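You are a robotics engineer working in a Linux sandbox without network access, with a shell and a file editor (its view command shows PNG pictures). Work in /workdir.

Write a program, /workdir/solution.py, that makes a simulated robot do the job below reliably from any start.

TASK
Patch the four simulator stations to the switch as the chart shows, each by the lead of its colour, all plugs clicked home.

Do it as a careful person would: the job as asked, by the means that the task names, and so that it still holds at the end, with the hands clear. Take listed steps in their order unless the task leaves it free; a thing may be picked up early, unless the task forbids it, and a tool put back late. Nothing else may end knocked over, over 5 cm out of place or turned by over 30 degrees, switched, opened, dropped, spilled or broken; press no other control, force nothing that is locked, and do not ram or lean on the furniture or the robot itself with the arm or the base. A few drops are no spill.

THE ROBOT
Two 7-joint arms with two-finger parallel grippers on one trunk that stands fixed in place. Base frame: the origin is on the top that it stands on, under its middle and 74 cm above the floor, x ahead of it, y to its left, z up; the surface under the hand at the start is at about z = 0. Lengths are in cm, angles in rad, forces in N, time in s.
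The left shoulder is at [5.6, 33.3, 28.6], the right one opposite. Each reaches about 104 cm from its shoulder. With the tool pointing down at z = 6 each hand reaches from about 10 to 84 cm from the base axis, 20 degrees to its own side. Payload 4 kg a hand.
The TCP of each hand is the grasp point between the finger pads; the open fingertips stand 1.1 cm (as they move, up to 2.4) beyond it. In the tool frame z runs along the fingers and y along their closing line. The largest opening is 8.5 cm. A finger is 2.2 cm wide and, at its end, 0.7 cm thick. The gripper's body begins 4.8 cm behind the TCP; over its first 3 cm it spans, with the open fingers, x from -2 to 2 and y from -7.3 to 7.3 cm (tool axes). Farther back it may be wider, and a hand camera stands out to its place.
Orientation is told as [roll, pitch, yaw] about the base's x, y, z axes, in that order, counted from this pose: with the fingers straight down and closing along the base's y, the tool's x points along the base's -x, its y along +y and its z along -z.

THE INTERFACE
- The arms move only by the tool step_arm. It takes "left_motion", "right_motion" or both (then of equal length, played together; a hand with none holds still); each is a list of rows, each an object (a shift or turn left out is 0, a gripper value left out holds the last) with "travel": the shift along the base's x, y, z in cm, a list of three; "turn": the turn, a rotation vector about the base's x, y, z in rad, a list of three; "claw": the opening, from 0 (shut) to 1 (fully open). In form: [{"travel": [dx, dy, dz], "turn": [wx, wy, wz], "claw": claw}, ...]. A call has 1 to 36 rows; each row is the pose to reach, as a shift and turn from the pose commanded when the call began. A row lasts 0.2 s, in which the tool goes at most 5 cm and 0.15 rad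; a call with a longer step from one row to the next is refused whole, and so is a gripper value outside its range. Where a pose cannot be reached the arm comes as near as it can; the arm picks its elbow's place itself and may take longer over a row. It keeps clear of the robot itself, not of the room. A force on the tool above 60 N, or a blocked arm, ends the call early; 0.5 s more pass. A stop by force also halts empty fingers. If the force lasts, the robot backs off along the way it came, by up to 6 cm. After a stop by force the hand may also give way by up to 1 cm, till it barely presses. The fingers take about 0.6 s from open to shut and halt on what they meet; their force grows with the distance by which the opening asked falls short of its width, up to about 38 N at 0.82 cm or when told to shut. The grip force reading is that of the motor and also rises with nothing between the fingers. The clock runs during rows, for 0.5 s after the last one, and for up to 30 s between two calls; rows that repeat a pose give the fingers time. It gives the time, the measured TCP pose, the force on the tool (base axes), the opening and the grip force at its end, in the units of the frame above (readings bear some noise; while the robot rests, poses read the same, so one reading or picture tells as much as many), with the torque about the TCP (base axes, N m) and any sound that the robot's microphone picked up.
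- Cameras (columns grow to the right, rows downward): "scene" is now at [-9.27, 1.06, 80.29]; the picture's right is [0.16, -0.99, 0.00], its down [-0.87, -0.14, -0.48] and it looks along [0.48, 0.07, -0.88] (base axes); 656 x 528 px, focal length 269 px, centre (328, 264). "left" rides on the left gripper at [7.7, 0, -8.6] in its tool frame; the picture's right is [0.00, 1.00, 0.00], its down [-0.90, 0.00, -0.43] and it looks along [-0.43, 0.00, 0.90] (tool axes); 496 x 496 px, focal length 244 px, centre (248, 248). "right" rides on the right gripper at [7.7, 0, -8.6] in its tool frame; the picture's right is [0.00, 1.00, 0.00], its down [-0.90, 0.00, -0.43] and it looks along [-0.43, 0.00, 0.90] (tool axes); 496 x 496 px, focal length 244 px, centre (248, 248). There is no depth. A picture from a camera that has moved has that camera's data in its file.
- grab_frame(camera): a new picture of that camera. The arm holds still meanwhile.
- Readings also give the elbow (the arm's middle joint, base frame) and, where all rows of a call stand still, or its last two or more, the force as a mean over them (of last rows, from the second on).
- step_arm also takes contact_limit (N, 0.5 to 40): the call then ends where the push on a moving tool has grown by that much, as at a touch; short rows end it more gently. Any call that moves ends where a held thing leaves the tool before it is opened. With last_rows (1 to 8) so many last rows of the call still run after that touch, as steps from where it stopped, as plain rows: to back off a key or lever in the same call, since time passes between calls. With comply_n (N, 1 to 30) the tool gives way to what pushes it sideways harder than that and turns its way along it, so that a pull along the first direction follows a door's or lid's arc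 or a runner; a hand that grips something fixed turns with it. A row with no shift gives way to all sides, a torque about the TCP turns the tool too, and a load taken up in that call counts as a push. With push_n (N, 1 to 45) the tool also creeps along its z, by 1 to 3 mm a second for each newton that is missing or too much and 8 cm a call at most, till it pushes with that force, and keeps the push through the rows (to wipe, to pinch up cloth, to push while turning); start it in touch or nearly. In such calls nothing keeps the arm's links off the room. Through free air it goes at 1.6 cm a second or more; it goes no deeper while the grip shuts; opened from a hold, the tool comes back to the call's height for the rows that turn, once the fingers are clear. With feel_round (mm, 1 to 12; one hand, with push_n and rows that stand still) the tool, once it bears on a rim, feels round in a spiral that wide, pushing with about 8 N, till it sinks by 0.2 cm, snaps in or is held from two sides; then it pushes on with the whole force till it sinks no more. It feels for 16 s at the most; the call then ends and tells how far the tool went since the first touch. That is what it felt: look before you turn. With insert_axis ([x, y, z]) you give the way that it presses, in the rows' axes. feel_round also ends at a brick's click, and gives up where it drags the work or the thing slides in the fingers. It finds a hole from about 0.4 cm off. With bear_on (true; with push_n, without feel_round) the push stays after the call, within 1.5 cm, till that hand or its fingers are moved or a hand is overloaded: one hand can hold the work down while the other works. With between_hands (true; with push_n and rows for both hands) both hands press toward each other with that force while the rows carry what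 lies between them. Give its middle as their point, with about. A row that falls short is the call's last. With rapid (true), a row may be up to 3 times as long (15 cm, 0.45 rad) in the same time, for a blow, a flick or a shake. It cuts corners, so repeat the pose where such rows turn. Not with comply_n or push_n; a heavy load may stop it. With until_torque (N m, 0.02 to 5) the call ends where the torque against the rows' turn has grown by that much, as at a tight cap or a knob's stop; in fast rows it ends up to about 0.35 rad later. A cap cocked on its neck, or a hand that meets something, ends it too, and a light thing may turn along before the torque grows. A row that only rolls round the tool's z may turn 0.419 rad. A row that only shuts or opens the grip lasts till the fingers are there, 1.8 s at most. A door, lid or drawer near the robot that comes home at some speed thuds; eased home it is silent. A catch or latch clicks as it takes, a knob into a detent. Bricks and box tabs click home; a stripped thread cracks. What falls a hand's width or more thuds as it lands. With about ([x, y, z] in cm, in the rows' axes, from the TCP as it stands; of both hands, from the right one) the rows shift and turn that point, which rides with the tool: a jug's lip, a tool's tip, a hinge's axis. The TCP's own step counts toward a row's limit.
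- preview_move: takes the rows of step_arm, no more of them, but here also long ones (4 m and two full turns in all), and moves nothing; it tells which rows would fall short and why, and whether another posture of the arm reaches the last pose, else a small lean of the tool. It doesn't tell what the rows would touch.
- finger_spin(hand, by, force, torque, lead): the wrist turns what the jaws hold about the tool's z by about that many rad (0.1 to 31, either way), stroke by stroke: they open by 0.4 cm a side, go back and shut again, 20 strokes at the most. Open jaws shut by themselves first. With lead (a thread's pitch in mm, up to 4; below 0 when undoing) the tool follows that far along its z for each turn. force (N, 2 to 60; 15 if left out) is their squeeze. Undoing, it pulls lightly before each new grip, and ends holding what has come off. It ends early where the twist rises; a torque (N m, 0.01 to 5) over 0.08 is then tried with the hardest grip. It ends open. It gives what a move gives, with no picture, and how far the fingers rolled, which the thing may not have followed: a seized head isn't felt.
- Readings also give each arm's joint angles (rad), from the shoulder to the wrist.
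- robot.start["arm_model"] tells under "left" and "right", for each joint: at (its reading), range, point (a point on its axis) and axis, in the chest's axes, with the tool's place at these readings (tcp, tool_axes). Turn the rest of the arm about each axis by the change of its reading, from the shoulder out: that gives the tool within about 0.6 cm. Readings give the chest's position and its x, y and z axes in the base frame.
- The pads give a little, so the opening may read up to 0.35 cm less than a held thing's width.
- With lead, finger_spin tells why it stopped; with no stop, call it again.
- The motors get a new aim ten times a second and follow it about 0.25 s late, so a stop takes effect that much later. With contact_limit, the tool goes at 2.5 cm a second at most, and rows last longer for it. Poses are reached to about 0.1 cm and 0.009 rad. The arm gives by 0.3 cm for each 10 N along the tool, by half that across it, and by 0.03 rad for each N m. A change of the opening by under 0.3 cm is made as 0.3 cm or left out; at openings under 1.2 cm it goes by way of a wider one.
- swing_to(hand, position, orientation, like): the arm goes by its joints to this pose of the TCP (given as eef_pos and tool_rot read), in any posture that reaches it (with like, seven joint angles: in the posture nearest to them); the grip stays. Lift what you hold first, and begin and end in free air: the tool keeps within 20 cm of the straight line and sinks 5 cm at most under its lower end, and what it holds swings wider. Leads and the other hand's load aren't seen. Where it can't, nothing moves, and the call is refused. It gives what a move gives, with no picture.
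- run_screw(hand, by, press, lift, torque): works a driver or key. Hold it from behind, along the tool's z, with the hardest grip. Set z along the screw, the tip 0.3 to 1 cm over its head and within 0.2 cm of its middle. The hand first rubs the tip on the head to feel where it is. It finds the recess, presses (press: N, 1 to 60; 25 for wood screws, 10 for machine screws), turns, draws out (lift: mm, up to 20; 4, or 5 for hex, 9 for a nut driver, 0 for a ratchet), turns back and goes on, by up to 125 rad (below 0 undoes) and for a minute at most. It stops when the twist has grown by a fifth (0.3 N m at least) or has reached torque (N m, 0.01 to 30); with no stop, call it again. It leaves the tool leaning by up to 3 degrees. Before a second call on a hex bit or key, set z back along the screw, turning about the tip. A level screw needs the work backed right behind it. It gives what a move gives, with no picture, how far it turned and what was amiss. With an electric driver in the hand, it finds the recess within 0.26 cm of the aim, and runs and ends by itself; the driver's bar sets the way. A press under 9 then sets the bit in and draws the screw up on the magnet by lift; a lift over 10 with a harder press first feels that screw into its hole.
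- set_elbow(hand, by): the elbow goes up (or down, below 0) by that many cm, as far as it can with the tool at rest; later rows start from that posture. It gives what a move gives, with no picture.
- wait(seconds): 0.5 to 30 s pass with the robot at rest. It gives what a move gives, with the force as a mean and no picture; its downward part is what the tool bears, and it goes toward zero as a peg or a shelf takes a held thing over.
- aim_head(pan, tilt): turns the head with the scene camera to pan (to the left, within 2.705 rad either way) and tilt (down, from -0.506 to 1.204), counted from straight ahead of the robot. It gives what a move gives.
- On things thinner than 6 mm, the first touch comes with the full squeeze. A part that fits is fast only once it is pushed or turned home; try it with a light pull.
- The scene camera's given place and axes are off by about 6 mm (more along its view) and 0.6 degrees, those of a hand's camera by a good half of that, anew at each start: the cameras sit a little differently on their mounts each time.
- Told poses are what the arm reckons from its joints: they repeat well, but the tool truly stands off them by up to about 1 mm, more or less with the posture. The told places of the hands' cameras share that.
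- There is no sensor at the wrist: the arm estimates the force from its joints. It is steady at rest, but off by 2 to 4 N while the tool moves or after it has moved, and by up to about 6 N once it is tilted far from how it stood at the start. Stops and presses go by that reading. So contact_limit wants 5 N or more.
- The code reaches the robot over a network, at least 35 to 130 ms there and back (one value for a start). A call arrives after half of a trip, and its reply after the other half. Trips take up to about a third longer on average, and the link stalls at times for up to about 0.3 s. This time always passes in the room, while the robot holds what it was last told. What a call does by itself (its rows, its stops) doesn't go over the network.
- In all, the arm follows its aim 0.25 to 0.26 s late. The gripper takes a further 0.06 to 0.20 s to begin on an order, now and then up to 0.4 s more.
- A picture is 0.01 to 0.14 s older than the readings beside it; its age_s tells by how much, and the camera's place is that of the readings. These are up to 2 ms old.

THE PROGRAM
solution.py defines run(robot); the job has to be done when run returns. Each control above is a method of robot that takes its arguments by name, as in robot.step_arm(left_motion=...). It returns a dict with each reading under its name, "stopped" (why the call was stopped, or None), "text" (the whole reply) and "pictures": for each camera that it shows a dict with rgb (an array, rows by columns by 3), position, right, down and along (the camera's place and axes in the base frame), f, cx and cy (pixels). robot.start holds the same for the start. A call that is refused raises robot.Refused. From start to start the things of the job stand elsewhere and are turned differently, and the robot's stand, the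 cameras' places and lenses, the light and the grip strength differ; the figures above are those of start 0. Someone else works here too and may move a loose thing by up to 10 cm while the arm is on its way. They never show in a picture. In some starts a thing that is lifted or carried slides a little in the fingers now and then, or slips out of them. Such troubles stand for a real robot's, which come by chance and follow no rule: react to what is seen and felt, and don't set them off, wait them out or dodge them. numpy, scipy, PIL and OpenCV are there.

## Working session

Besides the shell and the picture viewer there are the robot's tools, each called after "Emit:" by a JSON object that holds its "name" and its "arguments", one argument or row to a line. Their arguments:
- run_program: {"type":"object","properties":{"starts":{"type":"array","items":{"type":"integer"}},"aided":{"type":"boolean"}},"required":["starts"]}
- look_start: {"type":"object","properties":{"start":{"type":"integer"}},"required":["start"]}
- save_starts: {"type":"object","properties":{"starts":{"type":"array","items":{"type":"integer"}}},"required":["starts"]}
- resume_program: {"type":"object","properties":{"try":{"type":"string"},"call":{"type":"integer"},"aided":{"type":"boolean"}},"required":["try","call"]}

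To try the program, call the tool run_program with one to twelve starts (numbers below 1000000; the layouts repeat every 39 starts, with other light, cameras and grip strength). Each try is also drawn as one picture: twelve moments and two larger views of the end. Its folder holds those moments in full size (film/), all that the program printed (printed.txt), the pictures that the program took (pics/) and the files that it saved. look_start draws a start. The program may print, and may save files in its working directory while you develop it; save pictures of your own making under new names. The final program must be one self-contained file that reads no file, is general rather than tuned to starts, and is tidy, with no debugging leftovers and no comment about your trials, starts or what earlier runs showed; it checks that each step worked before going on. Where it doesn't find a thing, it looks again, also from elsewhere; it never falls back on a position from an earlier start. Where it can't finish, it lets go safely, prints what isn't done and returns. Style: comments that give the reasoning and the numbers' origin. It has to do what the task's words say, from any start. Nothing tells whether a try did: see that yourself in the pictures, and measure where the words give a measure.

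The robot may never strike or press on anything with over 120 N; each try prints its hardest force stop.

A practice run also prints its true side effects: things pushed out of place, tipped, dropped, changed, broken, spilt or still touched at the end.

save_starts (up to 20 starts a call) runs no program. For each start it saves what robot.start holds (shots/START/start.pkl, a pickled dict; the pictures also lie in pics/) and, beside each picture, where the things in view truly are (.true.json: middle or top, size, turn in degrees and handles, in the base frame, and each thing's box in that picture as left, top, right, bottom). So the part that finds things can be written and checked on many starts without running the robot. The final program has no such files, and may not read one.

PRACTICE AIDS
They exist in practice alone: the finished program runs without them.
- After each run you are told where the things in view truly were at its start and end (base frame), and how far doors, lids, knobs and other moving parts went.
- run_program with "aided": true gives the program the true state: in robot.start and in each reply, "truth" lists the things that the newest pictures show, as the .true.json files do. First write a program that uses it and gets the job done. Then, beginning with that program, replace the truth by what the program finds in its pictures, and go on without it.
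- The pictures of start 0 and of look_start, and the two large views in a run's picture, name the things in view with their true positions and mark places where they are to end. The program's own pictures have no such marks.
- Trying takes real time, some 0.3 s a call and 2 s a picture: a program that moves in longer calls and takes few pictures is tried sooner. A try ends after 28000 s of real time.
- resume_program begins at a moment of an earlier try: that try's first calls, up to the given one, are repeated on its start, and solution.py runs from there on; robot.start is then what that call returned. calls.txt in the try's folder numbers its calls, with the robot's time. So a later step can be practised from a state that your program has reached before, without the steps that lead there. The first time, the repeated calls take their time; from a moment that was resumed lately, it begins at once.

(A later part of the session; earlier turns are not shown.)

```bash
cd /workdir; wc -l src/*.py; cat tools/build.sh; cat src/c_route.py
```

```text
   121 src/a_head.py
   224 src/b_plan.py
   259 src/c_route.py
   233 src/d_arm.py
   105 src/e_rail.py
   107 src/f_chart.py
   227 src/g_plug.py
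   189 src/h_bench.py
   569 src/i_job.py
  2034 total
#!/bin/bash
# build.sh [extra dev file appended]
cd /workdir; cat src/[a-z]_*.py > lib.py; cp lib.py solution.py
if [ -n "$1" ]; then cat "$1" >> solution.py; fi
python -m py_compile solution.py

# ---------------------------------------------------------------- routes of a plug

SEATED_HEIGHT = BOX_TOP + BOOT_HALF[0]                  # of the boot's middle
CARRY_HEIGHT = SEATED_HEIGHT + NOSE_LENGTH + 0.35       # the nose just clears the boxes
DRAW_BACK = 4.5                                         # takes the fingers off a seated plug and its cord
# Leans of the fingers from the plug's axis (see grip_pose), the best first.  A flatter hand meets
# the bench when it takes the plug; a steeper one meets it, or the boxes, when it plugs in.
PLUGGING_LEANS = np.radians([54, 46, 62, 38, 70, -62, 30, -54, -48, 24])
CARRYING_LEANS = np.radians([80, 62, 100, -80, 48, 118, 34])

AWKWARD_COST = 12.0             # costs count roughly in rad of joint travel; a plain route has 3 to 8

# A route: the posture over the plug, the plug's frame and the lean of the grip, the frame's pose at
# the goal, the kind of way there (see carry), and for a port its number, the level run before it
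# and how awkwardly the hand leans there.
Route = namedtuple("Route", "cost posture frame lean goal way port run_in awkward", defaults=(None, None, 0.0))


def _heading_and_tilt(tools):
    axes = tools[..., :3, :3] @ TOOL_DOWN
    quaternion = Rotation.from_matrix(axes).as_quat()
    heading = 2 * np.arctan2(quaternion[..., 2:3], quaternion[..., 3:])
    return heading, Rotation.from_matrix(turn(-heading * Z) @ axes).as_rotvec()


def swivel_between(a, b, near=0.0):
    """The hand's turn about the vertical from a to b; of the possible ones, that nearest to the one given."""
    change = (_heading_and_tilt(b)[0] - _heading_and_tilt(a)[0])[..., 0]
    return near + (change - near + np.pi) % (2 * np.pi) - np.pi


def carry(a, b, way):
    """Tool poses from a to b.

    The way is three numbers: about how far the hand swivels; how much its tilting comes
    before (above 0) or after its swivelling, which steers round a straight wrist; and how
    high it is hoisted at the start, to come down again on the second half.
    """
    (heading, tilt), (_, end_tilt) = _heading_and_tilt(a), _heading_and_tilt(b)
    swivel, haste, hoist = swivel_between(a, b, way[..., 0])[..., None], way[..., 1:2], way[..., 2:] * Z
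    return [pose(a[..., :3, 3] + share * (b[..., :3, 3] - a[..., :3, 3]) + height * hoist,
                 turn((heading + (share - early) * swivel) * Z) @ turn(tilt + (share + early) * (end_tilt - tilt)) @ TOOL_DOWN)
            for share, height in ((0.0, 1.0), (0.2, 1.0), (0.4, 0.9), (0.6, 0.5), (0.8, 0.15), (1.0, 0.0))
            for early in [haste * share * (1 - share)]]


def grip_frames(plug):
    """The plug's frame for each way that the hand could come at it, the best first."""
    frames = []
    for quarter in range(4):
        axes = plug[:3, :3] @ turn(quarter * np.pi / 2 * X)
        roll = np.arctan2(axes[2, 1], axes[2, 2])
        if abs(axes[2, 0]) > 0.9:                       # standing: any face will do
            frames.append((0.0, pose(plug[:3, 3], axes)))
            continue
        # Closing fingers mostly turn the plug flat between them, so the hand need not match its roll:
        # it follows as far as it stays clear of the bench, or rolls to keep its knuckles off a box.
        for hand_roll in (np.clip(roll, -0.3, 0.3), -0.13, 0.13, -0.26, 0.26, -0.42, 0.42):
            if abs(hand_roll - roll) < 0.8:
                frames.append((0.5 * abs(hand_roll) + abs(hand_roll - roll),
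                               pose(plug[:3, 3], axes @ turn((hand_roll - roll) * X))))
    return [frame for _, frame in sorted(frames, key=lambda item: item[0])]


def off_bench(tool):
    """The same pose, raised if a corner of the open fingers would meet the bench."""
    corners = np.array([(x, y, FINGER_REACH) for x in (-FINGER_HALF_WIDTH, FINGER_HALF_WIDTH) for y in (-1.6, 1.6)])
    lowest = (corners @ tool[2, :3]).min() + tool[2, 3]
    return shifted(tool, max(0.0, 0.12 - lowest) * Z)


def grasp_pose(frame, lean):
    return off_bench(frame @ grip_pose(lean))


def followed(frame, plug):
    """A grip's frame moved onto a newer sighting of its plug, keeping the hand's roll."""
    return pose(plug[:3, 3], turn(np.cross(frame[:3, 0], plug[:3, 0])) @ frame[:3, :3])


def raised(tools, plugs):
    """The same poses with the plug at carrying height."""
    return shifted(tools, np.maximum(CARRY_HEIGHT - plugs[..., 2:3, 3], 4.0) * Z)


def is_wide_grip(frame, plug):
    """Do fingers that close along the frame's y take the plug across its wide side?"""
    return abs(frame[:3, 1] @ plug[:3, 1]) > np.sqrt(0.5)


def seat_poses(rail, port, wide_grip):
    """Poses of the gripped plug's frame in a port; the port's wide side lies along the row."""
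    tops = [-X, X] if wide_grip else [-Y, Y]
    return [rail @ plug_pose([0, PORT_OFFSETS[port], SEATED_HEIGHT], -Z, top) for top in tops]


def leans_forward(seat):
    """Does the hand lean toward the robot when it has the plug's frame at this pose?"""
    return seat[0, 2] < -0.5


def docking_way(seated_tool, run_in):
    """In front of the port, over it, in it, and drawn back.

    The plug comes in level from the front, under the arches of other leads;
    its nose sweeps away a cord that lies on the port.
    """
    over = shifted(seated_tool, (CARRY_HEIGHT - SEATED_HEIGHT) * Z)
    return shifted(over, -run_in * X), over, seated_tool, shifted(seated_tool, -DRAW_BACK * seated_tool[:3, 2])


class Chains:
    """Many trial motions at once: each has a posture, the pose it stands at, its slack, cost and choices."""

    def __init__(self, **columns):
        self.__dict__.update(columns)

    @classmethod
    def starting(cls, postures, tool, costs):
        count = len(postures)
        return cls(q=postures, first=postures, number=np.arange(count), cost=costs + np.zeros(count),
                   tool=np.tile(tool, (count, 1, 1)), slack=np.full(count, np.inf))

    def __len__(self):
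        return len(self.q)

    def where(self, index, **more):
        return Chains(**{**{name: column[index] for name, column in vars(self).items()}, **more})

    def follow(self, room, waypoints):
        """The chains that get through the waypoints."""
        q, slack = room.trace(self.q, waypoints, self.slack)
        alive = slack > 0
        return self.where(alive, q=q[alive], slack=slack[alive],
                          tool=np.broadcast_to(waypoints[-1], self.tool.shape)[alive])

    def carried(self, room, waypoints, hoist=0.0):
        """The chains that get to the first waypoint by some way, and through the rest; the best first."""
        index, ways = [], []
        for i, short in enumerate(swivel_between(self.tool, waypoints[0])):
            swivels = [short, short - np.copysign(2 * np.pi, short)][:1 + (abs(short) > 1.4)]
            ways += product(swivels, (0.0, 0.7, -0.7), {hoist, 0.6 * hoist, 0.0})
            index += [i] * (len(ways) - len(index))
        ways = np.array(ways)
        going = self.where(index, way=ways, cost=self.cost[index] + np.abs(ways - hoist * Z) @ [0.8, 0.5, 0.35])
        going = going.follow(room, carry(going.tool, waypoints[0], ways) + list(waypoints[1:]))
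        # The true grip differs by some mm from the planned one, which a tight way may not bear.
        going.cost = going.cost + np.interp(going.slack, (0.0, 0.8, 2.0), (6.0, 1.8, 0.0))
        return going.where(np.argsort(going.cost))


class RoutePlanner:
    """Finds a grip and postures in which one arm can take a plug all the way to its goal."""

    def __init__(self, room, joints, misses, anchor):
        self.room, self.joints, self.misses, self.anchor = room, joints, misses, anchor

    def hoist(self, frame):
        """The cord from a station near the rail's end often falls round that end, where it would catch.

        It comes free if its other plug is first lifted till the cord is nearly straight.
        """
        if self.anchor is None or PORT_OFFSETS[self.anchor] - RAIL_RIGHT > CORD_LENGTH / 3:
            return 0.0
        far = np.linalg.norm((frame[:3, 3] - port_points(self.room.rail)[self.anchor])[:2])
        return np.sqrt(max((TETHER - 10) ** 2 - far ** 2, 0))

    def awkwardness(self, port, seat):
        """A hand that leans over filled ports, or back among the arches, tends to hook a cord; then it does so again."""
        back, left = seat[:3, 2] @ self.room.rail[:3, :2]
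        cords = sum(back > 0.5 or left * (PORT_OFFSETS[other] - PORT_OFFSETS[port]) > 1 for other in self.room.filled)
        return cords and AWKWARD_COST + 0.7 * cords + 6.0 * sum(np.allclose(seat, miss, atol=0.9) for miss in self.misses)

    def meets_neighbour(self, port, seat, lean):
        """Fingers that lean by over 30 degrees along the row come down on a plug in the switch's next port."""
        toward = seat[:3, 2] @ self.room.rail[:3, 1]
        return abs(lean) > 0.55 and any(1 < toward * (PORT_OFFSETS[other] - PORT_OFFSETS[port]) < 1.2 * SWITCH_PITCH
                                        for other in self.room.filled)

    def may_reach(self, tools):
        """A quick test: the wrist, 31 cm behind the TCP, between elbow folded and elbow stretched."""
        wrist = tools[..., :3, 3] - 31 * tools[..., :3, 2]
        far = np.linalg.norm(wrist - self.room.linkage.points[1], axis=-1)
        return (far > 25) & (far < 72.5) & self.room.hand_fits(tools) & self.room.wrist_fits(wrist)

    def lift(self, plug, lean):
        """The grip's frame and the chains that have lifted the plug with this lean; or None."""
        frames = grip_frames(plug)
        grasps = np.array([grasp_pose(frame, lean) for frame in frames]).reshape(-1, 4, 4)
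        for i in np.flatnonzero((grasps[:, 2, 2] < -0.35) & self.may_reach(grasps))[:2]:
            above = raised(grasps[i], frames[i])
            q = self.room.postures(above, self.joints)
            askew = np.sort(np.abs(frames[i][:3, 1] @ plug[:3, 1:3]))[0]
            chains = Chains.starting(q, above, 0.6 * swing_length(self.joints, q) + 12 * askew)
            chains = chains.follow(self.room, [grasps[i], above])
            if len(chains):
                return frames[i], chains
        return None

    def dock(self, chains, frame, lean, port, wide_grip):
        """{a chain's number: its best Route into the port}."""
        routes = {}
        options = [(awkward + 2.0 * (run_in < 2), seat, run_in, awkward)
                   for seat in seat_poses(self.room.rail, port, wide_grip) for run_in in (4.0, 1.0)
                   for awkward in [self.awkwardness(port, seat)] if not self.meets_neighbour(port, seat, lean)]
        for extra, seat, run_in, awkward in sorted(options, key=lambda option: option[0]):
            waypoints = np.array(docking_way(seat @ grip_pose(lean), run_in))
            hopeful = chains.where([number not in routes or routes[number].cost > cost + extra + 1.5
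                                    for number, cost in zip(chains.number, chains.cost)])
            if len(hopeful) and self.may_reach(waypoints).all():
                done = hopeful.carried(self.room, waypoints, self.hoist(frame))
                way_out = -X if leans_forward(seat) else unit(Z - waypoints[-1][:3, 2])
                cramped = self.room.trace(done.q, [shifted(waypoints[-1], 8 * way_out)])[1] <= 0 if len(done) else 0
                for cost, number, first, way in zip(done.cost + extra + 2.5 * cramped, done.number, done.first, done.way):
                    if number not in routes or cost < routes[number].cost:
                        routes[number] = Route(cost, first, frame, lean, seat, way, port, run_in, awkward)
        return routes

    def to_port(self, plug, lean, ports, doubt):
        """The best Route with this lean into one of the ports ({port: its cost}); or None.

        The plug may lie on its other face than it seems to; a posture that
        has no way for that case costs the doubt more.
        """
        frame, chains = self.lift(plug, lean) or (None, None)
        routes = []
        for port, cost in ports.items() if chains else ():
            wide_grip = is_wide_grip(frame, plug)
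            likely = self.dock(chains, frame, lean, port, wide_grip)
            other = self.dock(chains, frame, lean, port, not wide_grip) if doubt else {}
            routes += [route._replace(cost=route.cost + cost + doubt * (number not in other or other[number].awkward > 0))
                       for number, route in likely.items()]
            routes += [route._replace(cost=route.cost + cost + 3 * doubt) for route in other.values()]
        return min(routes, key=lambda route: route.cost, default=None)

    def onward(self, tool, frame, lean, port, wide_grip):
        """The Route into the port for a plug that is in the fingers; or None."""
        chains = Chains.starting(self.joints[None], tool, 0.0).follow(self.room, [raised(tool, frame)])
        return self.dock(chains, frame, lean, port, wide_grip).get(0) if len(chains) else None

    def to_spot(self, frame, chains, lean, spot):
        """The Route by which one of the chains lays the plug on a spot of the bench; or None."""
        goal = grasp_pose(spot, lean)
        done = chains.carried(self.room, [raised(goal, spot), goal]) if self.may_reach(goal) else ()
        return Route(done.cost[0], done.first[0], frame, lean, spot, done.way[0]) if len(done) else None

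    def pull(self, hold, lean, goals):
        """(posture, way): down over a cord, with it to the bench before the boxes, and on to one of the goals; or None."""
        frame, chains = self.lift(hold, lean) or (None, None)
        out = min(self.room.rail[0, 3] - 9 - hold[0, 3], 0) * X
        for goal in goals if chains else ():
            grasp = grasp_pose(frame, lean)
            low = [off_bench(shifted(grasp, shift * [1, 1, 0] - grasp[2, 3] * Z)) for shift in (out, goal - hold[:3, 3])]
            way = [raised(grasp, frame), grasp, shifted(grasp, out), *low]
            done = chains.follow(self.room, way)
            if len(done):
                return done.first[done.cost.argmin()], way
        return None
```

```bash
cd /workdir; cat src/a_head.py
```

```text
"""Patch the simulator stations to the switch as the chart shows.

The plugs lie flat and the ports face up.  A plug is therefore held with the
hand leaning back over its cord, so that a quarter turn stands it upright with
the hand leaning toward the robot, clear of the chart.  Where the plug lies so
that no arm can lean that way, it is first lifted from above, laid on a free
spot and gripped anew there.  Lengths are in cm, angles in rad, forces in N.
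"""
from collections import Counter, namedtuple
from functools import cached_property
from itertools import combinations, islice, permutations, product

import cv2
import numpy as np
from scipy import ndimage
from scipy.optimize import least_squares
from scipy.spatial.transform import Rotation

X, Y, Z = np.eye(3)
TOOL_DOWN = np.diag([-1.0, 1.0, -1.0])      # tool axes at roll = pitch = yaw = 0

# The plug, measured in close pictures.  Its frame sits in the middle of the
# coloured boot: x toward the nose, y across the fingers, z out of the top face.
BOOT_HALF = np.array([1.2, 0.70, 0.65])
NOSE_LENGTH = 1.3
RELIEF_LENGTH = 1.1                         # the cone between boot and cord
CORD_RADIUS, CORD_LENGTH = 0.18, 44
TETHER = CORD_LENGTH - 7                    # less the bends at its ends
ARCH_REACH, ARCH_HEIGHT = 10.0, 22.0        # a patched lead's arch sags this far before the ports, and stands this high

# The boxes on the rail, triangulated with the hand cameras.  The rail's frame lies
# on the bench under the switch's last port: x toward the chart, y along the row.
BOX_TOP = 6.24
BOX_FRONT, BOX_BACK = 2.3, 4.9              # from the row of ports
SWITCH_PITCH, STATION_PITCH, SWITCH_TO_STATION = 3.4, 5.6, 7.2
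SWITCH_PORTS, STATIONS = 5, 4
PORT_OFFSETS = np.r_[SWITCH_PITCH * np.arange(SWITCH_PORTS)[::-1],
                     -SWITCH_TO_STATION - STATION_PITCH * np.arange(STATIONS)]
RAIL_LEFT, RAIL_RIGHT = PORT_OFFSETS[0] + 2.0, PORT_OFFSETS[-1] - 2.7
CHART_SLOPE, CHART_HEIGHT = 0.586, 26.5     # the chart leans back by 30 degrees
WALL_BEHIND = 28.0                          # the wall begins behind the chart's rear foot

# The finger, from the robot's description.
FINGER_REACH, FINGER_HALF_WIDTH, FULL_OPENING = 2.4, 1.1, 8.5
GRIP_OPENING = 2.4                          # 5 mm of play on each side of the boot
TIP_GAP = 0.33                              # the fingers pass over a cord without pressing it


class Setback(Exception):
    """A step did not work out; the caller lets go, looks again and retries."""


class Touch(Setback):
    """A guarded move has met something."""


def unit(v):
    return v / np.linalg.norm(v, axis=-1, keepdims=True)


def turn(vector):
    return Rotation.from_rotvec(vector).as_matrix()


def turn_between(a, b):
    """Rotation vector (base axes) that takes the axes of a into those of b."""
    return Rotation.from_matrix(b[..., :3, :3] @ np.swapaxes(a[..., :3, :3], -1, -2)).as_rotvec()


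def pose(position, axes):
    """4 x 4 pose(s) from position(s) and 3 x 3 axes."""
    position, axes = np.asarray(position, float), np.asarray(axes, float)
    out = np.zeros(np.broadcast_shapes(position.shape[:-1], axes.shape[:-2]) + (4, 4))
    out[..., :3, :3], out[..., :3, 3], out[..., 3, 3] = axes, position, 1.0
    return out


def shifted(poses, by):
    return pose(poses[..., :3, 3] + by, poses[..., :3, :3])


def placed(frame, points):
    """Points given in a frame, in the base's axes."""
    return np.asarray(points, float) @ frame[:3, :3].T + frame[:3, 3]


def nudged(frame, change):
    """A pose shifted and turned in its own axes by six numbers."""
    return frame @ pose(change[:3], turn(change[3:]))


def blend(a, b, share):
    """The pose a given share of the way from a to b, straight and turning evenly."""
    position = a[..., :3, 3] + share * (b[..., :3, 3] - a[..., :3, 3])
    return pose(position, turn(share * turn_between(a, b)) @ a[..., :3, :3])


def steps_between(a, b, shift, angle):
    far = np.linalg.norm(b[..., :3, 3] - a[..., :3, 3], axis=-1).max()
    wide = np.linalg.norm(turn_between(a, b), axis=-1).max()
    return max(1, int(np.ceil(max(far / shift, wide / angle))))


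def plug_pose(position, nose, top):
    nose, top = np.broadcast_arrays(np.asarray(nose, float), np.asarray(top, float))
    return pose(position, np.stack([nose, np.cross(top, nose), top], -1))


def grip_pose(lean):
    """The tool's pose in the plug's frame; lean is the angle between fingers and plug.

    The fingers' low corner stays TIP_GAP above the face the plug lies on.  Their
    front corner stays 0.35 behind the boot's front, which ends on the box, unless
    that would take them off the boot: such a steep grip only serves for carrying.
    The camera is on the nose's side; a lean below 0 has it on the cord's side.
    """
    sine, cosine = abs(np.sin(lean)), np.cos(lean)
    along, camera_side = np.array([cosine, 0.0, -sine]), np.sign(lean) * np.array([sine, 0.0, cosine])
    tip = np.array([max(BOOT_HALF[0] - 0.35 - FINGER_HALF_WIDTH * sine, 0.0), 0.0,
                    TIP_GAP - BOOT_HALF[2] + FINGER_HALF_WIDTH * abs(cosine)])
    return pose(tip - FINGER_REACH * along, np.c_[camera_side, np.cross(along, camera_side), along])
```

```bash
cd /workdir; sed -n 1,300p src/i_job.py
```

```text
# Leeways for fit_plug.  The bench fixes a flat plug's height, roll and pitch, and a tipped one's roll;
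# the fingers fix nearly all; a port leaves only the depth free.
FLAT = np.array([2.0, 2.0, 0.05, 0.02, 0.01, 1.0])
TIPPED = np.array([2.0, 2.0, 2.0, 0.02, 1.0, 1.0])
IN_HAND = np.array([0.3, 0.05, 0.03, 0.02, 0.01, 0.03])
END_ON = IN_HAND * [0.1, 1, 1, 1, 1, 1]                 # from behind, a slide along the plug can't be seen
IN_PORT = np.array([2.0, 0.1, 0.05, 0.01, 0.01, 0.01])
UNLATCHED = 0.5                 # a plug that hasn't clicked stands this much higher in its port
SQUARE_GRIP = 2 * BOOT_HALF[1] + 0.07                   # a wider opening has the boot by its edges
DETOUR_COST = 9.0               # of laying a plug elsewhere before it is plugged in
QUARTER_ROLL = pose([0, 0, 0], turn(np.pi / 2 * X))

Choice = namedtuple("Choice", "cost arm plug route")
Attempt = namedtuple("Attempt", "arm lean place")


def lies_between(port, others):
    return min(others, default=port) < port < max(others, default=port)


class Patcher(Bench):
    """The job: one plug after the other from the bench into its port."""

    def __init__(self, robot):
        super().__init__(robot)
        self.patches = {}           # colour: its two ports; the leads in the order to be patched
        self.last_seen = {}         # colour: where its loose plugs were
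        self.felt = {}              # colour: a loose plug's pose, with its wide side as the fingers have felt it
        self.attempts = []          # the grips tried since a plug last went home or its cord was pulled
        self.misses = []            # the seats into which a plug would not go
        self.pulled_at = []         # where cords have been taken hold of
        self.moves = Counter()      # colour: how often its next plug has been laid elsewhere
        self.held = None            # the held plug's frame in the tool's
        self.handed_over = False    # the last step only passed the work to the other arm

    def able_arms(self):
        return [arm for arm in (self.arm, self.other(self.arm)) if arm.rail is not None]

    def open_ports(self, colour):
        return [port for port in self.patches[colour] if port not in self.filled]

    # ---- finding a lead's plugs

    def is_loose(self, plug):
        """Neither a seated plug nor one of the chart's coloured bars."""
        seated = port_points(self.rail)[list(self.filled)] + BOOT_HALF[0] * Z
        return ((np.linalg.norm(seated - plug[:3, 3], axis=1) > 1.5).all()
                and (plug[:3, 3] - self.chart[:3, 3]) @ self.chart[:3, 2] > 1.2 + 0.1 * plug[2, 3])

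    def in_port(self, colour, port, views):
        """The Sighting of a plug that would stand in the port; None if no view shows the place."""
        return fit_plug(views, colour, shifted(seat_poses(self.arm.rail, port, True)[0], UNLATCHED / 2 * Z), IN_PORT)

    def views_round(self, target):
        """Two views of a place, by the arm at work if it can get there; or none."""
        for arm in self.able_arms():
            views = self.look_at(arm, target)
            if len(views) > 1:
                self.arm = arm
                return views
        return []

    def loose_plugs(self, colour, views):
        fits = [self.in_port(colour, port, views) for port in self.open_ports(colour)]
        fits = [fit for fit in fits if fit and fit.unfilled < 0.15] + find_plugs(views, colour, self.is_open)
        return [fit.pose for fit in fits if self.is_loose(fit.pose)][:len(self.open_ports(colour))]

    def look_for(self, colour):
        """The lead's loose plugs and the views that show them; first where they were, then all round."""
        places = ((-10, -4, 0), (-8, -20, 0), (-8, 14, 0), (3, -14, 3), (3, 6, 3), (-20, -4, 0))
        for target in [self.last_seen[colour], *placed(self.rail, places)]:
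            views = self.views_round(target)
            plugs = self.loose_plugs(colour, views)
            if plugs:           # from above, a plug that its cord has tipped looks much like a flat one
                views += self.look_across(self.arm, plugs[0][:3, 3], unit(np.cross(Z, plugs[0][:3, 0] + 1e-3 * Y)))
                fits = [fit_plug(views, colour, plug) for plug in plugs]
                plugs = [fit.pose if fit and fit.unfilled < 0.25 else plug for fit, plug in zip(fits, plugs)]
                plugs = list(filter(self.is_loose, plugs))
            if plugs:
                self.last_seen[colour] = np.mean([plug[:3, 3] for plug in plugs], 0)
                return [self.settled(colour, plug, showing(views, colour, plug)) for plug in plugs], views
        return [], []

    def was_felt(self, colour, plug):
        """A released plug springs a few cm at most; but its twin lies as near as 4 cm."""
        reach = 1.5 if len(self.open_ports(colour)) == 2 else 6.0
        return colour in self.felt and np.linalg.norm(self.felt[colour][:3, 3] - plug[:3, 3]) < reach

    def as_felt(self, colour, plug):
        """The boot's sides differ by 1 mm, which the fingers tell better than the cameras."""
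        if self.was_felt(colour, plug):
            match = np.abs(self.felt[colour][:3, 1:3].T @ plug[:3, 1:3])
            if np.trace(match) < match.sum() / 2:
                return plug @ QUARTER_ROLL
        return plug

    def settled(self, colour, plug, views):
        """A plug on the bench has its wide or its narrow face down; it lies flat, or tipped by 0.2 onto its nose."""
        if plug[2, 3] > 1.5 or abs(plug[2, 0]) > 0.4:
            return self.as_felt(colour, plug)
        tipped = abs(plug[2, 0]) > 0.09
        nose = plug[:3, 0] if tipped else unit(plug[:3, 0] * [1, 1, 0])
        side, leeway = unit(np.cross(nose, Z)), TIPPED if tipped else FLAT
        faces = [(plug_pose([*plug[:2, 3], plug[2, 3] if tipped else half], nose, top), leeway[order]) for half, top, order in
                 ((BOOT_HALF[2], np.cross(side, nose), [0, 1, 2, 3, 4, 5]), (BOOT_HALF[1], side, [0, 2, 1, 3, 5, 4]))]
        if len(self.open_ports(colour)) == 2 and not self.moves[colour]:
            faces = faces[:1]           # only a cord's twist rolls a plug onto its narrow face
        free = fit_plug(views, colour, plug, rounds=1)
        fits = [fit for guess, leeway in faces for fit in [fit_plug(views, colour, guess, leeway)] if fit]
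        # The free fit always matches a little better, as it also fits the pictures' faults.
        if free and fits and min(fit.misfit for fit in fits) < free.misfit + 0.04:
            plug = min(fits, key=lambda fit: fit.misfit).pose
        return self.as_felt(colour, plug)

    def look_again(self, colour, plug, views):
        """A new picture joins the views; the plug must still be where they have it."""
        view = self.arm.picture()
        if not self.is_open(plug[None, :3, 3], view.camera[:3, 3])[0]:
            return plug
        views.append(view)
        fit = fit_plug(views, colour, plug)
        if fit is None or fit.unfilled > 0.25 or np.linalg.norm(fit.pose[:3, 3] - plug[:3, 3]) > 1.5:
            raise Setback(f"the {colour} plug is not where it was")
        return self.settled(colour, fit.pose, views)

    # ---- choosing what to do with them

    def anchor(self, colour):
        """The port that holds the lead's first plug; or None."""
        return next((port for port in self.patches[colour] if port in self.filled), None)

    def planner(self, arm, colour):
        return RoutePlanner(self.room(arm, PARKED), arm.joints, self.misses, self.anchor(colour))

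    def reluctance(self, arm, plug, lean=None):
        """The cost of doing again what has failed: the same grip, or any grip on the same plug."""
        return sum(2.5 * (attempt.arm is arm and attempt.lean == lean)
                   + 4.0 * (np.linalg.norm(attempt.place - plug[:3, 3]) < 2) for attempt in self.attempts)

    def hindrance(self, plug, plugs):
        """A plug close before the boxes has to go first, or its own cord would drag it against them."""
        depth, *depths = [(self.rail[:3, 3] - each[:3, 3]) @ self.rail[:3, 0] for each in [plug, *plugs]]
        return 12.0 * (min(depths) < min(depth, 9.5))

    def port_costs(self, colour):
        """{open port: what speaks against it}.

        A lead's near port should come first: on a way longer than half the cord, the other end
        is dragged along, even round the rail's end.  The cord's twist mostly rolls that end onto
        its side, and then the hand has to lean along the row to plug it in: so, above all, the
        last port should not lie between filled ones.
        """
        ports = self.open_ports(colour)
        ways = np.abs(port_points(self.rail)[ports, 1] - self.last_seen[colour][1])
        costs = np.array([0.2 * way + 1.5 * max(way - 22, 0) + 40.0 * lies_between(last, [*self.filled, port])
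                          for port, last, way in zip(ports, ports[::-1], ways)])
        return dict(zip(ports, costs - costs.min()))

    def way_to_port(self, colour, plugs, leans=PLUGGING_LEANS, limit=np.inf):
        """The best Choice that takes one of the plugs into a port; or None."""
        options = [(2.5 * (arm is not self.arm) + self.hindrance(plug, plugs) + 0.3 * rank + self.reluctance(arm, plug, lean),
                    arm, plug, lean) for arm in self.able_arms() for plug in plugs for rank, lean in enumerate(leans)]
        ports, best = self.port_costs(colour), None
        for cost, arm, plug, lean in sorted(options, key=lambda option: option[0]):
            # No route costs much less than 2.5.
            hopeful = {port: extra for port, extra in ports.items() if cost + extra + 2.5 < limit}
            doubt = 0.0 if self.was_felt(colour, plug) or len(ports) == 2 else 2.0
            route = hopeful and self.planner(arm, colour).to_port(plug, lean, hopeful, doubt)
            if route and cost + route.cost < limit:
                best, limit = Choice(cost + route.cost, arm, plug, route), cost + route.cost
        return best

    def open_bench(self):
        """Places before the boxes, clear of the robot's own foot."""
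        places = placed(self.rail, list(product(np.arange(-8, -30, -3.5), np.arange(RAIL_RIGHT - 2, RAIL_LEFT + 1, 3.5), [0])))
        return places[places[:, 0] > 12]

    def free_spots(self, colour, plug, plugs, views):
        """Places and directions to lay a plug down in, the best first.

        A bent cord flings a released plug round, so it should trail straight behind it.
        """
        angles = np.arange(16) * np.pi / 8
        spots = plug_pose(self.open_bench()[:, None] + BOOT_HALF[2] * Z,
                          np.c_[np.cos(angles), np.sin(angles), 0 * angles], Z).reshape(-1, 4, 4)
        outline = np.array([(x, y, -0.4) for x in np.arange(-3, 3.1, 0.75) for y in np.arange(-2.25, 2.3, 0.75)])
        points = outline @ np.swapaxes(spots[:, :3, :3], 1, 2) + spots[:, None, :3, 3]
        taken, seen = other_leads_at(views, colour, points)
        pull = (spots[:, :3, 3] - (plug[:3, 3] - 10 * plug[:3, 0]))[:, :2]
        bend = np.arccos(np.clip((unit(pull) * spots[:, :2, 0]).sum(1), -1, 1))
        shift = np.linalg.norm(spots[:, :2, 3] - plug[:2, 3], axis=1)
        tried = sum(np.linalg.norm(spots[:, :3, 3] - attempt.place, axis=1) < 6 for attempt in self.attempts)
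        costs = (6.0 * taken.any(1) + 2.0 * (~seen).mean(1) + 5 * bend + 0.15 * shift + 0.5 * tried
                 + 0.5 * np.maximum(10 - np.linalg.norm(pull, axis=1), 0))
        usable = (gap_to_boxes(self.rail, points).min(1) > 2.5) & (shift > 4)       # off the rail's base plate
        for twin, back in product(plugs, (0, 3, 6)):
            usable &= (twin is plug) | (np.linalg.norm(spots[:, :3, 3] - back * spots[:, :3, 0] - twin[:3, 3], axis=1) > 4.5)
        if self.anchor(colour) is not None:
            anchor = port_points(self.rail)[self.anchor(colour)]
            usable &= np.linalg.norm(spots[:, :3, 3] - 4 * spots[:, :3, 0] - anchor, axis=1) < TETHER - 7
        return spots[usable][np.argsort(costs[usable])]

    def way_to_spot(self, colour, plugs, views):
        """A Choice that lays a plug elsewhere, at the cost of taking it to its port from there; or None."""
        choices, hopeless = [], 2 * AWKWARD_COST
        for arm, plug in sorted(product(self.able_arms(), plugs),
                                key=lambda pair: self.reluctance(*pair) + self.hindrance(pair[1], plugs)):
            planner = self.planner(arm, colour)
            leans = sorted(CARRYING_LEANS, key=lambda lean: self.reluctance(arm, plug, lean))
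            lifts = list(islice(((lean, *lift) for lean in leans for lift in [planner.lift(plug, lean)] if lift), 3))
            routes = (next(filter(None, (planner.to_spot(frame, chains, lean, spot) for lean, frame, chains in lifts)), None)
                      for spot in self.free_spots(colour, plug, plugs, views)[:150 if lifts else 0])
            for route in islice(filter(None, routes), 20):
                lying = route.goal @ np.linalg.inv(route.frame) @ plug
                onward = self.way_to_port(colour, [lying], PLUGGING_LEANS[:7] if choices else PLUGGING_LEANS, hopeless)
                choices.append(Choice((onward.cost if onward else hopeless) + self.hindrance(plug, plugs), arm, plug, route))
                if onward and not onward.route.awkward:
                    return choices[-1]
        return min(choices, key=lambda choice: choice.cost, default=None)

    # ---- handling a plug

    def can_carry(self, grasp, route):
        """The robot's own verdict on the way from the grasp to the route's goal."""
        above, goal = raised(grasp, route.frame), grasp_pose(route.goal, route.lean)
        ending = [raised(goal, route.goal), goal] if route.port is None else list(docking_way(goal, route.run_in))
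        return self.arm.can_follow([grasp, above] + carry(above, ending[0], route.way) + ending[1:])

    def grip(self, colour, plug, route, views):
        """Come down over the plug, looking twice on the way, and close on it; gives the grip's frame."""
        arm, grasp = self.arm, grasp_pose(route.frame, route.lean)
        views = showing(views, colour, plug)
        self.park(self.other(arm))
        self.travel(arm, route.posture, raised(grasp, route.frame))
        if not self.can_carry(grasp, route):
            raise Setback(f"the {arm.side} arm can't follow the route for the {colour} plug")
        plug = self.look_again(colour, plug, views)
        arm.move([shifted(grasp_pose(followed(route.frame, plug), route.lean), 2.2 * Z)], contact_limit=SNAG_FORCE)
        frame = followed(route.frame, self.look_again(colour, plug, views))
        grasp = grasp_pose(frame, route.lean)
        if arm.feels_something([shifted(grasp, 1.5 * Z), grasp], 10) and arm.tool[2, 3] > grasp[2, 3] + 0.55:
            raise Setback(f"the fingers met something over the {colour} plug")
        too_high = (arm.tool - frame @ grip_pose(route.lean))[2, 3]
        if too_high > 0.15:             # as the fingers close in, they come off the bench and the knuckles off a box
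            arm.set_opening(1.8)
            arm.feels_something([shifted(arm.tool, -min(too_high, 0.35) * Z)], 10)
        arm.set_opening(0.0)
        if arm.opening < 0.9:
            raise Setback(f"the fingers missed the {colour} boot")
        # The fingers have centred the plug and turned it parallel to them.
        held = np.linalg.inv(arm.tool) @ frame
        nose = unit(held[:3, 0] * [1, 0, 1])
        self.held = plug_pose(held[:3, 3] * [1, 0, 1], nose, np.cross(nose, Y * np.sign(held[1, 1])))
        arm.trail = [arm.tool]
        return arm.tool @ self.held

    def check_hold(self, colour):
        """See the plug in the fingers, and follow it if it has slid a little."""
        arm, end_on = self.arm, unit(self.held[:3, 3] - CAMERA_IN_TOOL) @ self.held[:3, 0] > 0.8
        fit = arm.opening > 1.0 and fit_plug([arm.picture()], colour, arm.tool @ self.held, END_ON if end_on else IN_HAND)
        if not fit or fit.misfit > 0.45 or fit.unfilled > 0.32:
            raise Setback(f"the {colour} plug has slipped")
        self.held = np.linalg.inv(arm.tool) @ fit.pose

    def note_width(self, colour, frame):
        """The opening tells across which side the plug is held: True for the wide one."""
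        wide_grip = self.arm.opening > BOOT_HALF[1] + BOOT_HALF[2]
        self.felt[colour] = frame if wide_grip else frame @ QUARTER_ROLL
        return wide_grip

    def lay_down(self, colour, frame, route):
        arm, goal = self.arm, off_bench(route.goal @ np.linalg.inv(self.held))
        above = raised(arm.tool, frame)
        arm.move([above] + carry(above, raised(goal, route.goal), route.way), contact_limit=SNAG_FORCE)
        if arm.opening < 0.9:
            raise Setback(f"the {colour} plug has slipped")
        arm.feels_something([goal], 8)
        self.note_width(colour, route.goal)
        self.held, self.last_seen[colour] = None, route.goal[:3, 3]
        self.let_go()

    def onward_route(self, colour, frame, route):
        """The route is planned anew for the plug as it is held."""
        arm = self.arm
        if arm.opening > SQUARE_GRIP:       # the bench may keep a plug from turning flat between the fingers
            arm.move([shifted(arm.tool, Z)], contact_limit=SNAG_FORCE)
            frame = arm.tool @ self.held
        if not 2 * BOOT_HALF[2] - 0.12 < arm.opening < SQUARE_GRIP:
            raise Setback(f"the fingers closed to {arm.opening:.2f} cm, not squarely on the {colour} boot")
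        wide_grip, costs = self.note_width(colour, frame), self.port_costs(colour)
        for port in [route.port] + [port for port in costs if port != route.port and costs[port] < 7]:
            onward = self.planner(arm, colour).onward(arm.tool, frame, route.lean, port, wide_grip)
            if onward and onward.awkward <= route.awkward + 1 and self.can_carry(arm.tool, onward):
                return onward
        raise Setback(f"as it is held, the {colour} plug can't reach a port")

    def push_from_behind(self, colour, route, latches):
        """For a plug that stands in its port but slides in the fingers: they close on its cord and bear on the boot."""
```

```bash
cd /workdir; sed -n 300,569p src/i_job.py
```

```text
        """For a plug that stands in its port but slides in the fingers: they close on its cord and bear on the boot."""
        arm, self.held, self.last_seen[colour] = self.arm, None, route.goal[:3, 3]
        arm.set_opening(GRIP_OPENING)
        tool = route.goal @ grip_pose(route.lean)
        corner = placed(tool, [np.sign(route.lean) * FINGER_HALF_WIDTH, 0, FINGER_REACH])
        arm.move([shifted(arm.tool, 1.5 * Z)], contact_limit=SNAG_FORCE)
        arm.move([shifted(tool, route.goal[:3, 3] + (BOOT_HALF[0] + UNLATCHED + 0.4) * Z - corner)], contact_limit=SNAG_FORCE)
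        arm.set_opening(0.0)
        arm.press_down(latches)

    def push_home(self, colour, route):
        """Feel for the port and push till the latch clicks."""
        arm, latches = self.arm, self.arm.latches
        self.check_hold(colour)
        arm.move([docking_way(route.goal @ np.linalg.inv(self.held), route.run_in)[1]], contact_limit=SNAG_FORCE)
        # Feeling, the hand turns with the torque on it; so it only pushes gently then, as far as the latch.
        arm.play([{"travel": [0, 0, 0]}] * 5, push_n=10, feel_round=4, insert_axis=[0, 0, -1])
        if arm.latches > latches:
            return
        # A plug that tips over on the rim also sinks, but goes aside by more; it must not be forced.
        self.check_hold(colour)
        *aside, height = (arm.tool @ self.held - route.goal)[:3, 3]
        if height + 0.7 * np.hypot(*aside) > NOSE_LENGTH - 0.25:
            arm.move([shifted(arm.tool, 0.7 * Z)], contact_limit=SNAG_FORCE)
            raise Setback(f"the {colour} plug has missed its port")
        arm.press_down(latches)
        if arm.latches <= latches and arm.is_held_sideways():
            self.push_from_behind(colour, route, latches)
        if arm.latches <= latches:
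            raise Setback(f"the {colour} plug did not click home")

    def plug_in(self, colour, frame, route):
        arm, route = self.arm, self.onward_route(colour, frame, route)
        self.misses.append(route.goal)
        arm.move([raised(arm.tool, frame)], contact_limit=SNAG_FORCE)
        self.check_hold(colour)
        front = docking_way(route.goal @ np.linalg.inv(self.held), route.run_in)[0]
        arm.move(carry(arm.tool, front, route.way), contact_limit=SNAG_FORCE)
        self.push_home(colour, route)
        self.filled[route.port], self.held = colour, None
        del self.felt[colour], self.misses[-1]
        arm.set_opening(GRIP_OPENING)
        self.back_away(arm, [-DRAW_BACK * arm.tool[:3, 2], DRAW_BACK * Z])
        self.withdraw(arm, upward=not leans_forward(route.goal))

    def let_go(self):
        """Take a held plug back the way it came, open, and withdraw."""
        arm, held, self.held = self.arm, self.held, None
        try:
            if held is not None and arm.opening > 0.9 and len(arm.trail) > 1:
                start, *rest = arm.trail
                way_back = [tool for tool in rest[::-1] if tool[2, 3] > start[2, 3] + 1.2]
                if not arm.feels_something(way_back + [shifted(start, 1.2 * Z)], SNAG_FORCE + 5):
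                    arm.feels_something([start], 8)
        except Setback as setback:
            print(setback)
        try:
            arm.set_opening(GRIP_OPENING)
            if arm.tool[2, 3] < 5:
                self.back_away(arm, [3.5 * Z, -4 * arm.tool[:3, 2], 2 * Z])
            self.withdraw(arm)
        except Setback as setback:
            print(setback)

    # ---- freeing a plug that the fingers can't get at

    def cord_holds(self, colour, line, views):
        """(cm from the loose end, frame like a plug's) to take hold of a cord by; first those near that end and clear of cords."""
        anchors = {name: self.anchor(name) for name in self.patches if name != colour}
        others = [cord_line(views, name, seat_poses(self.arm.rail, port, True)[0], self.is_open)
                  for name, port in anchors.items() if port is not None]
        holds = []
        for i in range(2, len(line) - 2):
            middle, along = line[i - 1:i + 2].mean(0), unit(line[i + 2] - line[i - 2])
            if abs(along[2]) < 0.7:
                top, near = unit(Z - along[2] * along), np.vstack([*others, line[:max(i - 4, 0)], line[i + 5:], 99 * Z])
                crowded = np.linalg.norm(near[:, None] - middle - np.arange(5)[:, None] * Z, axis=2).min() < 2.2
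                tried = sum(np.linalg.norm(middle - place) < 3 for place in self.pulled_at)
                # Deep between the pads, or by the fingertips where the cord lies on a box.
                holds += [(i + 15 * (crowded + tried) - 2 * depth, i, plug_pose(middle - depth * top, nose, top))
                          for nose in (along, -along) for depth in (1.8, -0.2)[:1 + (middle[2] > BOX_TOP)]]
        return [hold[1:] for hold in sorted(holds, key=lambda hold: hold[0])]

    def pull_goals(self, colour, line, rest, hold, views):
        """Places to draw a cord to, the best first: so far off its line that its end comes out 10 cm before the ports."""
        goals, place = self.open_bench(), hold[:3, 3] * [1, 1, 0]
        usable = goals[:, 0] < self.rail[0, 3] - 10
        if self.anchor(colour) is not None:
            usable &= np.linalg.norm(goals - port_points(self.rail)[self.anchor(colour)], axis=1) < TETHER
        goals = goals[usable]
        needed = 5 + 0.3 * rest + 0.7 * max(line[0, 0] - self.rail[0, 3] + 10, 0)
        away = np.linalg.norm(goals[:, None, :2] - line[:, :2], axis=2).min(1)
        ways = place + (goals - place)[:, None] * np.linspace(0.1, 1.1, 40)[:, None]
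        crossed = other_leads_at(views, colour, ways)[0]
        for point in line[rest + 6:]:
            crossed |= np.linalg.norm(ways - point, axis=2) < 1
        return goals[np.argsort(np.abs(away - needed) + 0.4 * np.linalg.norm(goals - place, axis=1) + 6 * crossed.any(1))][:5]

    def pull_cord(self, colour, plugs):
        """Draw the lead's loose end into the open: its cord runs through the fingers as they slide over the bench."""
        anchor, self.attempts = self.anchor(colour), []
        if not plugs and anchor is None:
            raise Setback(f"the {colour} lead was not found")
        start = plugs[len(self.pulled_at) % len(plugs)] if plugs else seat_poses(self.arm.rail, anchor, True)[0]
        middle = (start[:3, 3] + self.last_seen[colour]) / 2 + 2 * Z
        views = [view for aside in (-7, 7) for view in self.views_round(middle + aside * Y)]
        views += self.look_across(self.arm, middle - 2 * X, X)
        line = cord_line(views, colour, start, self.is_open)[::1 if plugs else -1]
        pulls = ((arm, hold, self.planner(arm, colour).pull(hold, lean, goals))
                 for rest, hold in self.cord_holds(colour, line, views)
                 for goals in [self.pull_goals(colour, line, rest, hold, views)]
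                 for arm, lean in product(self.able_arms(), CARRYING_LEANS[:3]))
        arm, hold, pull = next((option for option in pulls if option[2]), (None, None, None))
        if pull is None:
            raise Setback(f"neither arm can take the {colour} plug or its cord")
        self.arm, (posture, (above, grasp, *way)) = arm, pull
        self.pulled_at.append(hold[:3, 3])
        self.park(self.other(arm))
        self.travel(arm, posture, above)
        arm.feels_something([grasp], 10)
        arm.set_opening(0.0)
        if arm.opening < CORD_RADIUS:
            raise Setback(f"the fingers missed the {colour} cord")
        arm.set_opening(1.0)            # too narrow for a boot
        arm.feels_something(way, TUG_FORCE)
        self.last_seen[colour] = (arm.tool[:3, 3] + line[0]) / 2 * [1, 1, 0]
        self.let_go()

    # ---- the whole job

    def choose(self, colour, plugs, views):
        """The best Choice: straight to a port, or by way of another spot; or None."""
        choice = self.way_to_port(colour, plugs)
        detour = DETOUR_COST * (1 + 0.5 * self.moves[colour])
        if choice is None or choice.cost > detour + 5:
            other = self.way_to_spot(colour, plugs, views)
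            if other and (choice is None or other.cost + detour < choice.cost):
                return other
        return choice

    def advance(self, colour):
        """One step nearer: a plug goes into a port, or to a better place, or the other arm takes over."""
        plugs, views = self.look_for(colour)
        hopeful = [plug for plug in plugs
                   if sum(np.linalg.norm(attempt.place - plug[:3, 3]) < 3 for attempt in self.attempts) < 4]
        choice = self.choose(colour, plugs, views) if hopeful else None
        if choice is None:
            self.pull_cord(colour, plugs)
            return
        _, arm, plug, route = choice
        # The arm that grips should have seen the plug itself, as its own errors then cancel; it gets one chance.
        self.handed_over, self.arm = arm is not self.arm and not self.handed_over, arm
        if self.handed_over:
            return
        self.attempts.append(Attempt(arm, route.lean, plug[:3, 3]))
        frame = self.grip(colour, plug, route, views)
        if route.port is None:
            self.lay_down(colour, frame, route)
            self.moves[colour] += 1
        else:
            self.plug_in(colour, frame, route)
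            self.attempts, self.moves[colour] = [], 0

    def latch_is_missing(self):
        return sum(arm.latches for arm in self.arms) < len(self.filled)

    def reopen(self, port):
        colour = self.filled.pop(port)
        self.last_seen[colour] = port_points(self.rail)[port] * [1, 1, 0] - 8 * X
        print(f"the {colour} plug has come out of its port")

    def inspect(self):
        """A tug on a cord can unlatch its plug: every filled port is looked at, and reopened if need be."""
        heights, groups = {}, (range(SWITCH_PORTS), range(SWITCH_PORTS, len(PORT_OFFSETS)))
        for ports in sorted(groups, key=lambda ports: abs(port_points(self.rail)[ports, 1].mean() - self.arm.tool[1, 3])):
            middle, ports = port_points(self.rail)[ports].mean(0), set(ports) & set(self.filled)
            for arm in self.able_arms() if ports else ():
                views = self.look_at(arm, middle) + self.look_across(arm, middle, X)
                if views:
                    self.arm = arm
                    break
            for port in ports:
                colour, seat = self.filled[port], seat_poses(self.arm.rail, port, True)[0]
                # Other cords may hide a plug in one view; an empty port lacks the colour in all.
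                shares = [unfilled_share(view, colour, seat) for view in views]
                if min((share for share in shares if share is not None), default=0) > 0.5:
                    self.reopen(port)
                elif showing(views, colour, seat):
                    heights[port] = self.in_port(colour, port, showing(views, colour, seat)).pose[2, 3]
        if self.latch_is_missing() and heights:         # then a plug still stands in its port, a little higher
            self.reopen(max(heights, key=heights.get))

    def arrange(self, patches, views):
        """The order of the leads.

        A lead that lies on another goes before it, or it would be dragged along.  Each lead
        should keep one port outside the filled ones (see port_costs).  For the rest, the leads
        nearest the boxes go first, before other leads' arches hang over them.
        """
        grid = plane_grid(self.rail, (-30, -4), (-50, 45), 10, CORD_RADIUS)
        for colour in patches:
            seen = sum(view.sample(grid, view.colours[colour]) > COLOURED for view in views) + 1e-6
            self.last_seen[colour] = np.average(grid.reshape(-1, 3), 0, seen.ravel())
        on_top = lying_on(views, grid)

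        def cost(order):
            buried = sum(on_top[later, earlier] > on_top[earlier, later] + 1 for earlier, later in combinations(order, 2))
            enclosed = sum(all(lies_between(port, [other for earlier in order[:i] for other in patches[earlier]])
                               for port in patches[colour]) for i, colour in enumerate(order))
            return buried, enclosed, sum(i * self.last_seen[colour][0] for i, colour in enumerate(order))

        return {colour: patches[colour] for colour in min(permutations(patches), key=cost)}

    def measure(self):
        """Each arm measures the ports while they are still open; the first that can also reads the chart."""
        self.find_rail()
        for arm in self.arms:
            arm.set_opening(GRIP_OPENING)
        middle, views, patches = port_points(self.rail).mean(0), [], None
        for arm in sorted(self.arms, key=lambda arm: np.linalg.norm(arm.linkage.points[1] - middle)):
            try:
                own_views, self.arm = self.survey(arm), arm
                views += own_views
                patches = patches or self.study_chart(arm, own_views)
            except Setback as setback:
                print(setback)
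        if not patches:
            raise Setback("the chart has not been read")
        for y in (-20, 18):
            views += self.views_round(placed(self.rail, [-11, y, 0]))
        self.patches = self.arrange(patches, views)

    def patch_all(self):
        self.measure()
        steps, inspected = Counter(), False
        for _ in range(60):
            # A lead that gives trouble waits while the others have their turn.
            colour = min(filter(self.open_ports, self.patches), key=lambda name: steps[name] // 16, default=None)
            if colour is None and inspected:
                return
            try:
                if (colour is None or self.latch_is_missing()) and not inspected:
                    self.inspect()
                    inspected = True
                else:
                    steps[colour], inspected = steps[colour] + 1, False
                    self.advance(colour)
            except Setback as setback:
                print(setback)
                self.let_go()

    def stand_clear(self):
        for arm in (self.arm, self.other(self.arm)):
            try:
                self.park(arm)
            except Setback as setback:
                print(setback)


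def run(robot):
    patcher = Patcher(robot)
    try:
        patcher.patch_all()
    except Setback as setback:
        print(f"Not done: no lead is patched, as {setback}.")
    if patcher.rail is not None:
        patcher.stand_clear()
    for colour in patcher.patches:
        if patcher.open_ports(colour):
            print(f"Not done: {len(patcher.open_ports(colour))} of the {colour} lead's plugs are not in their ports.")
```

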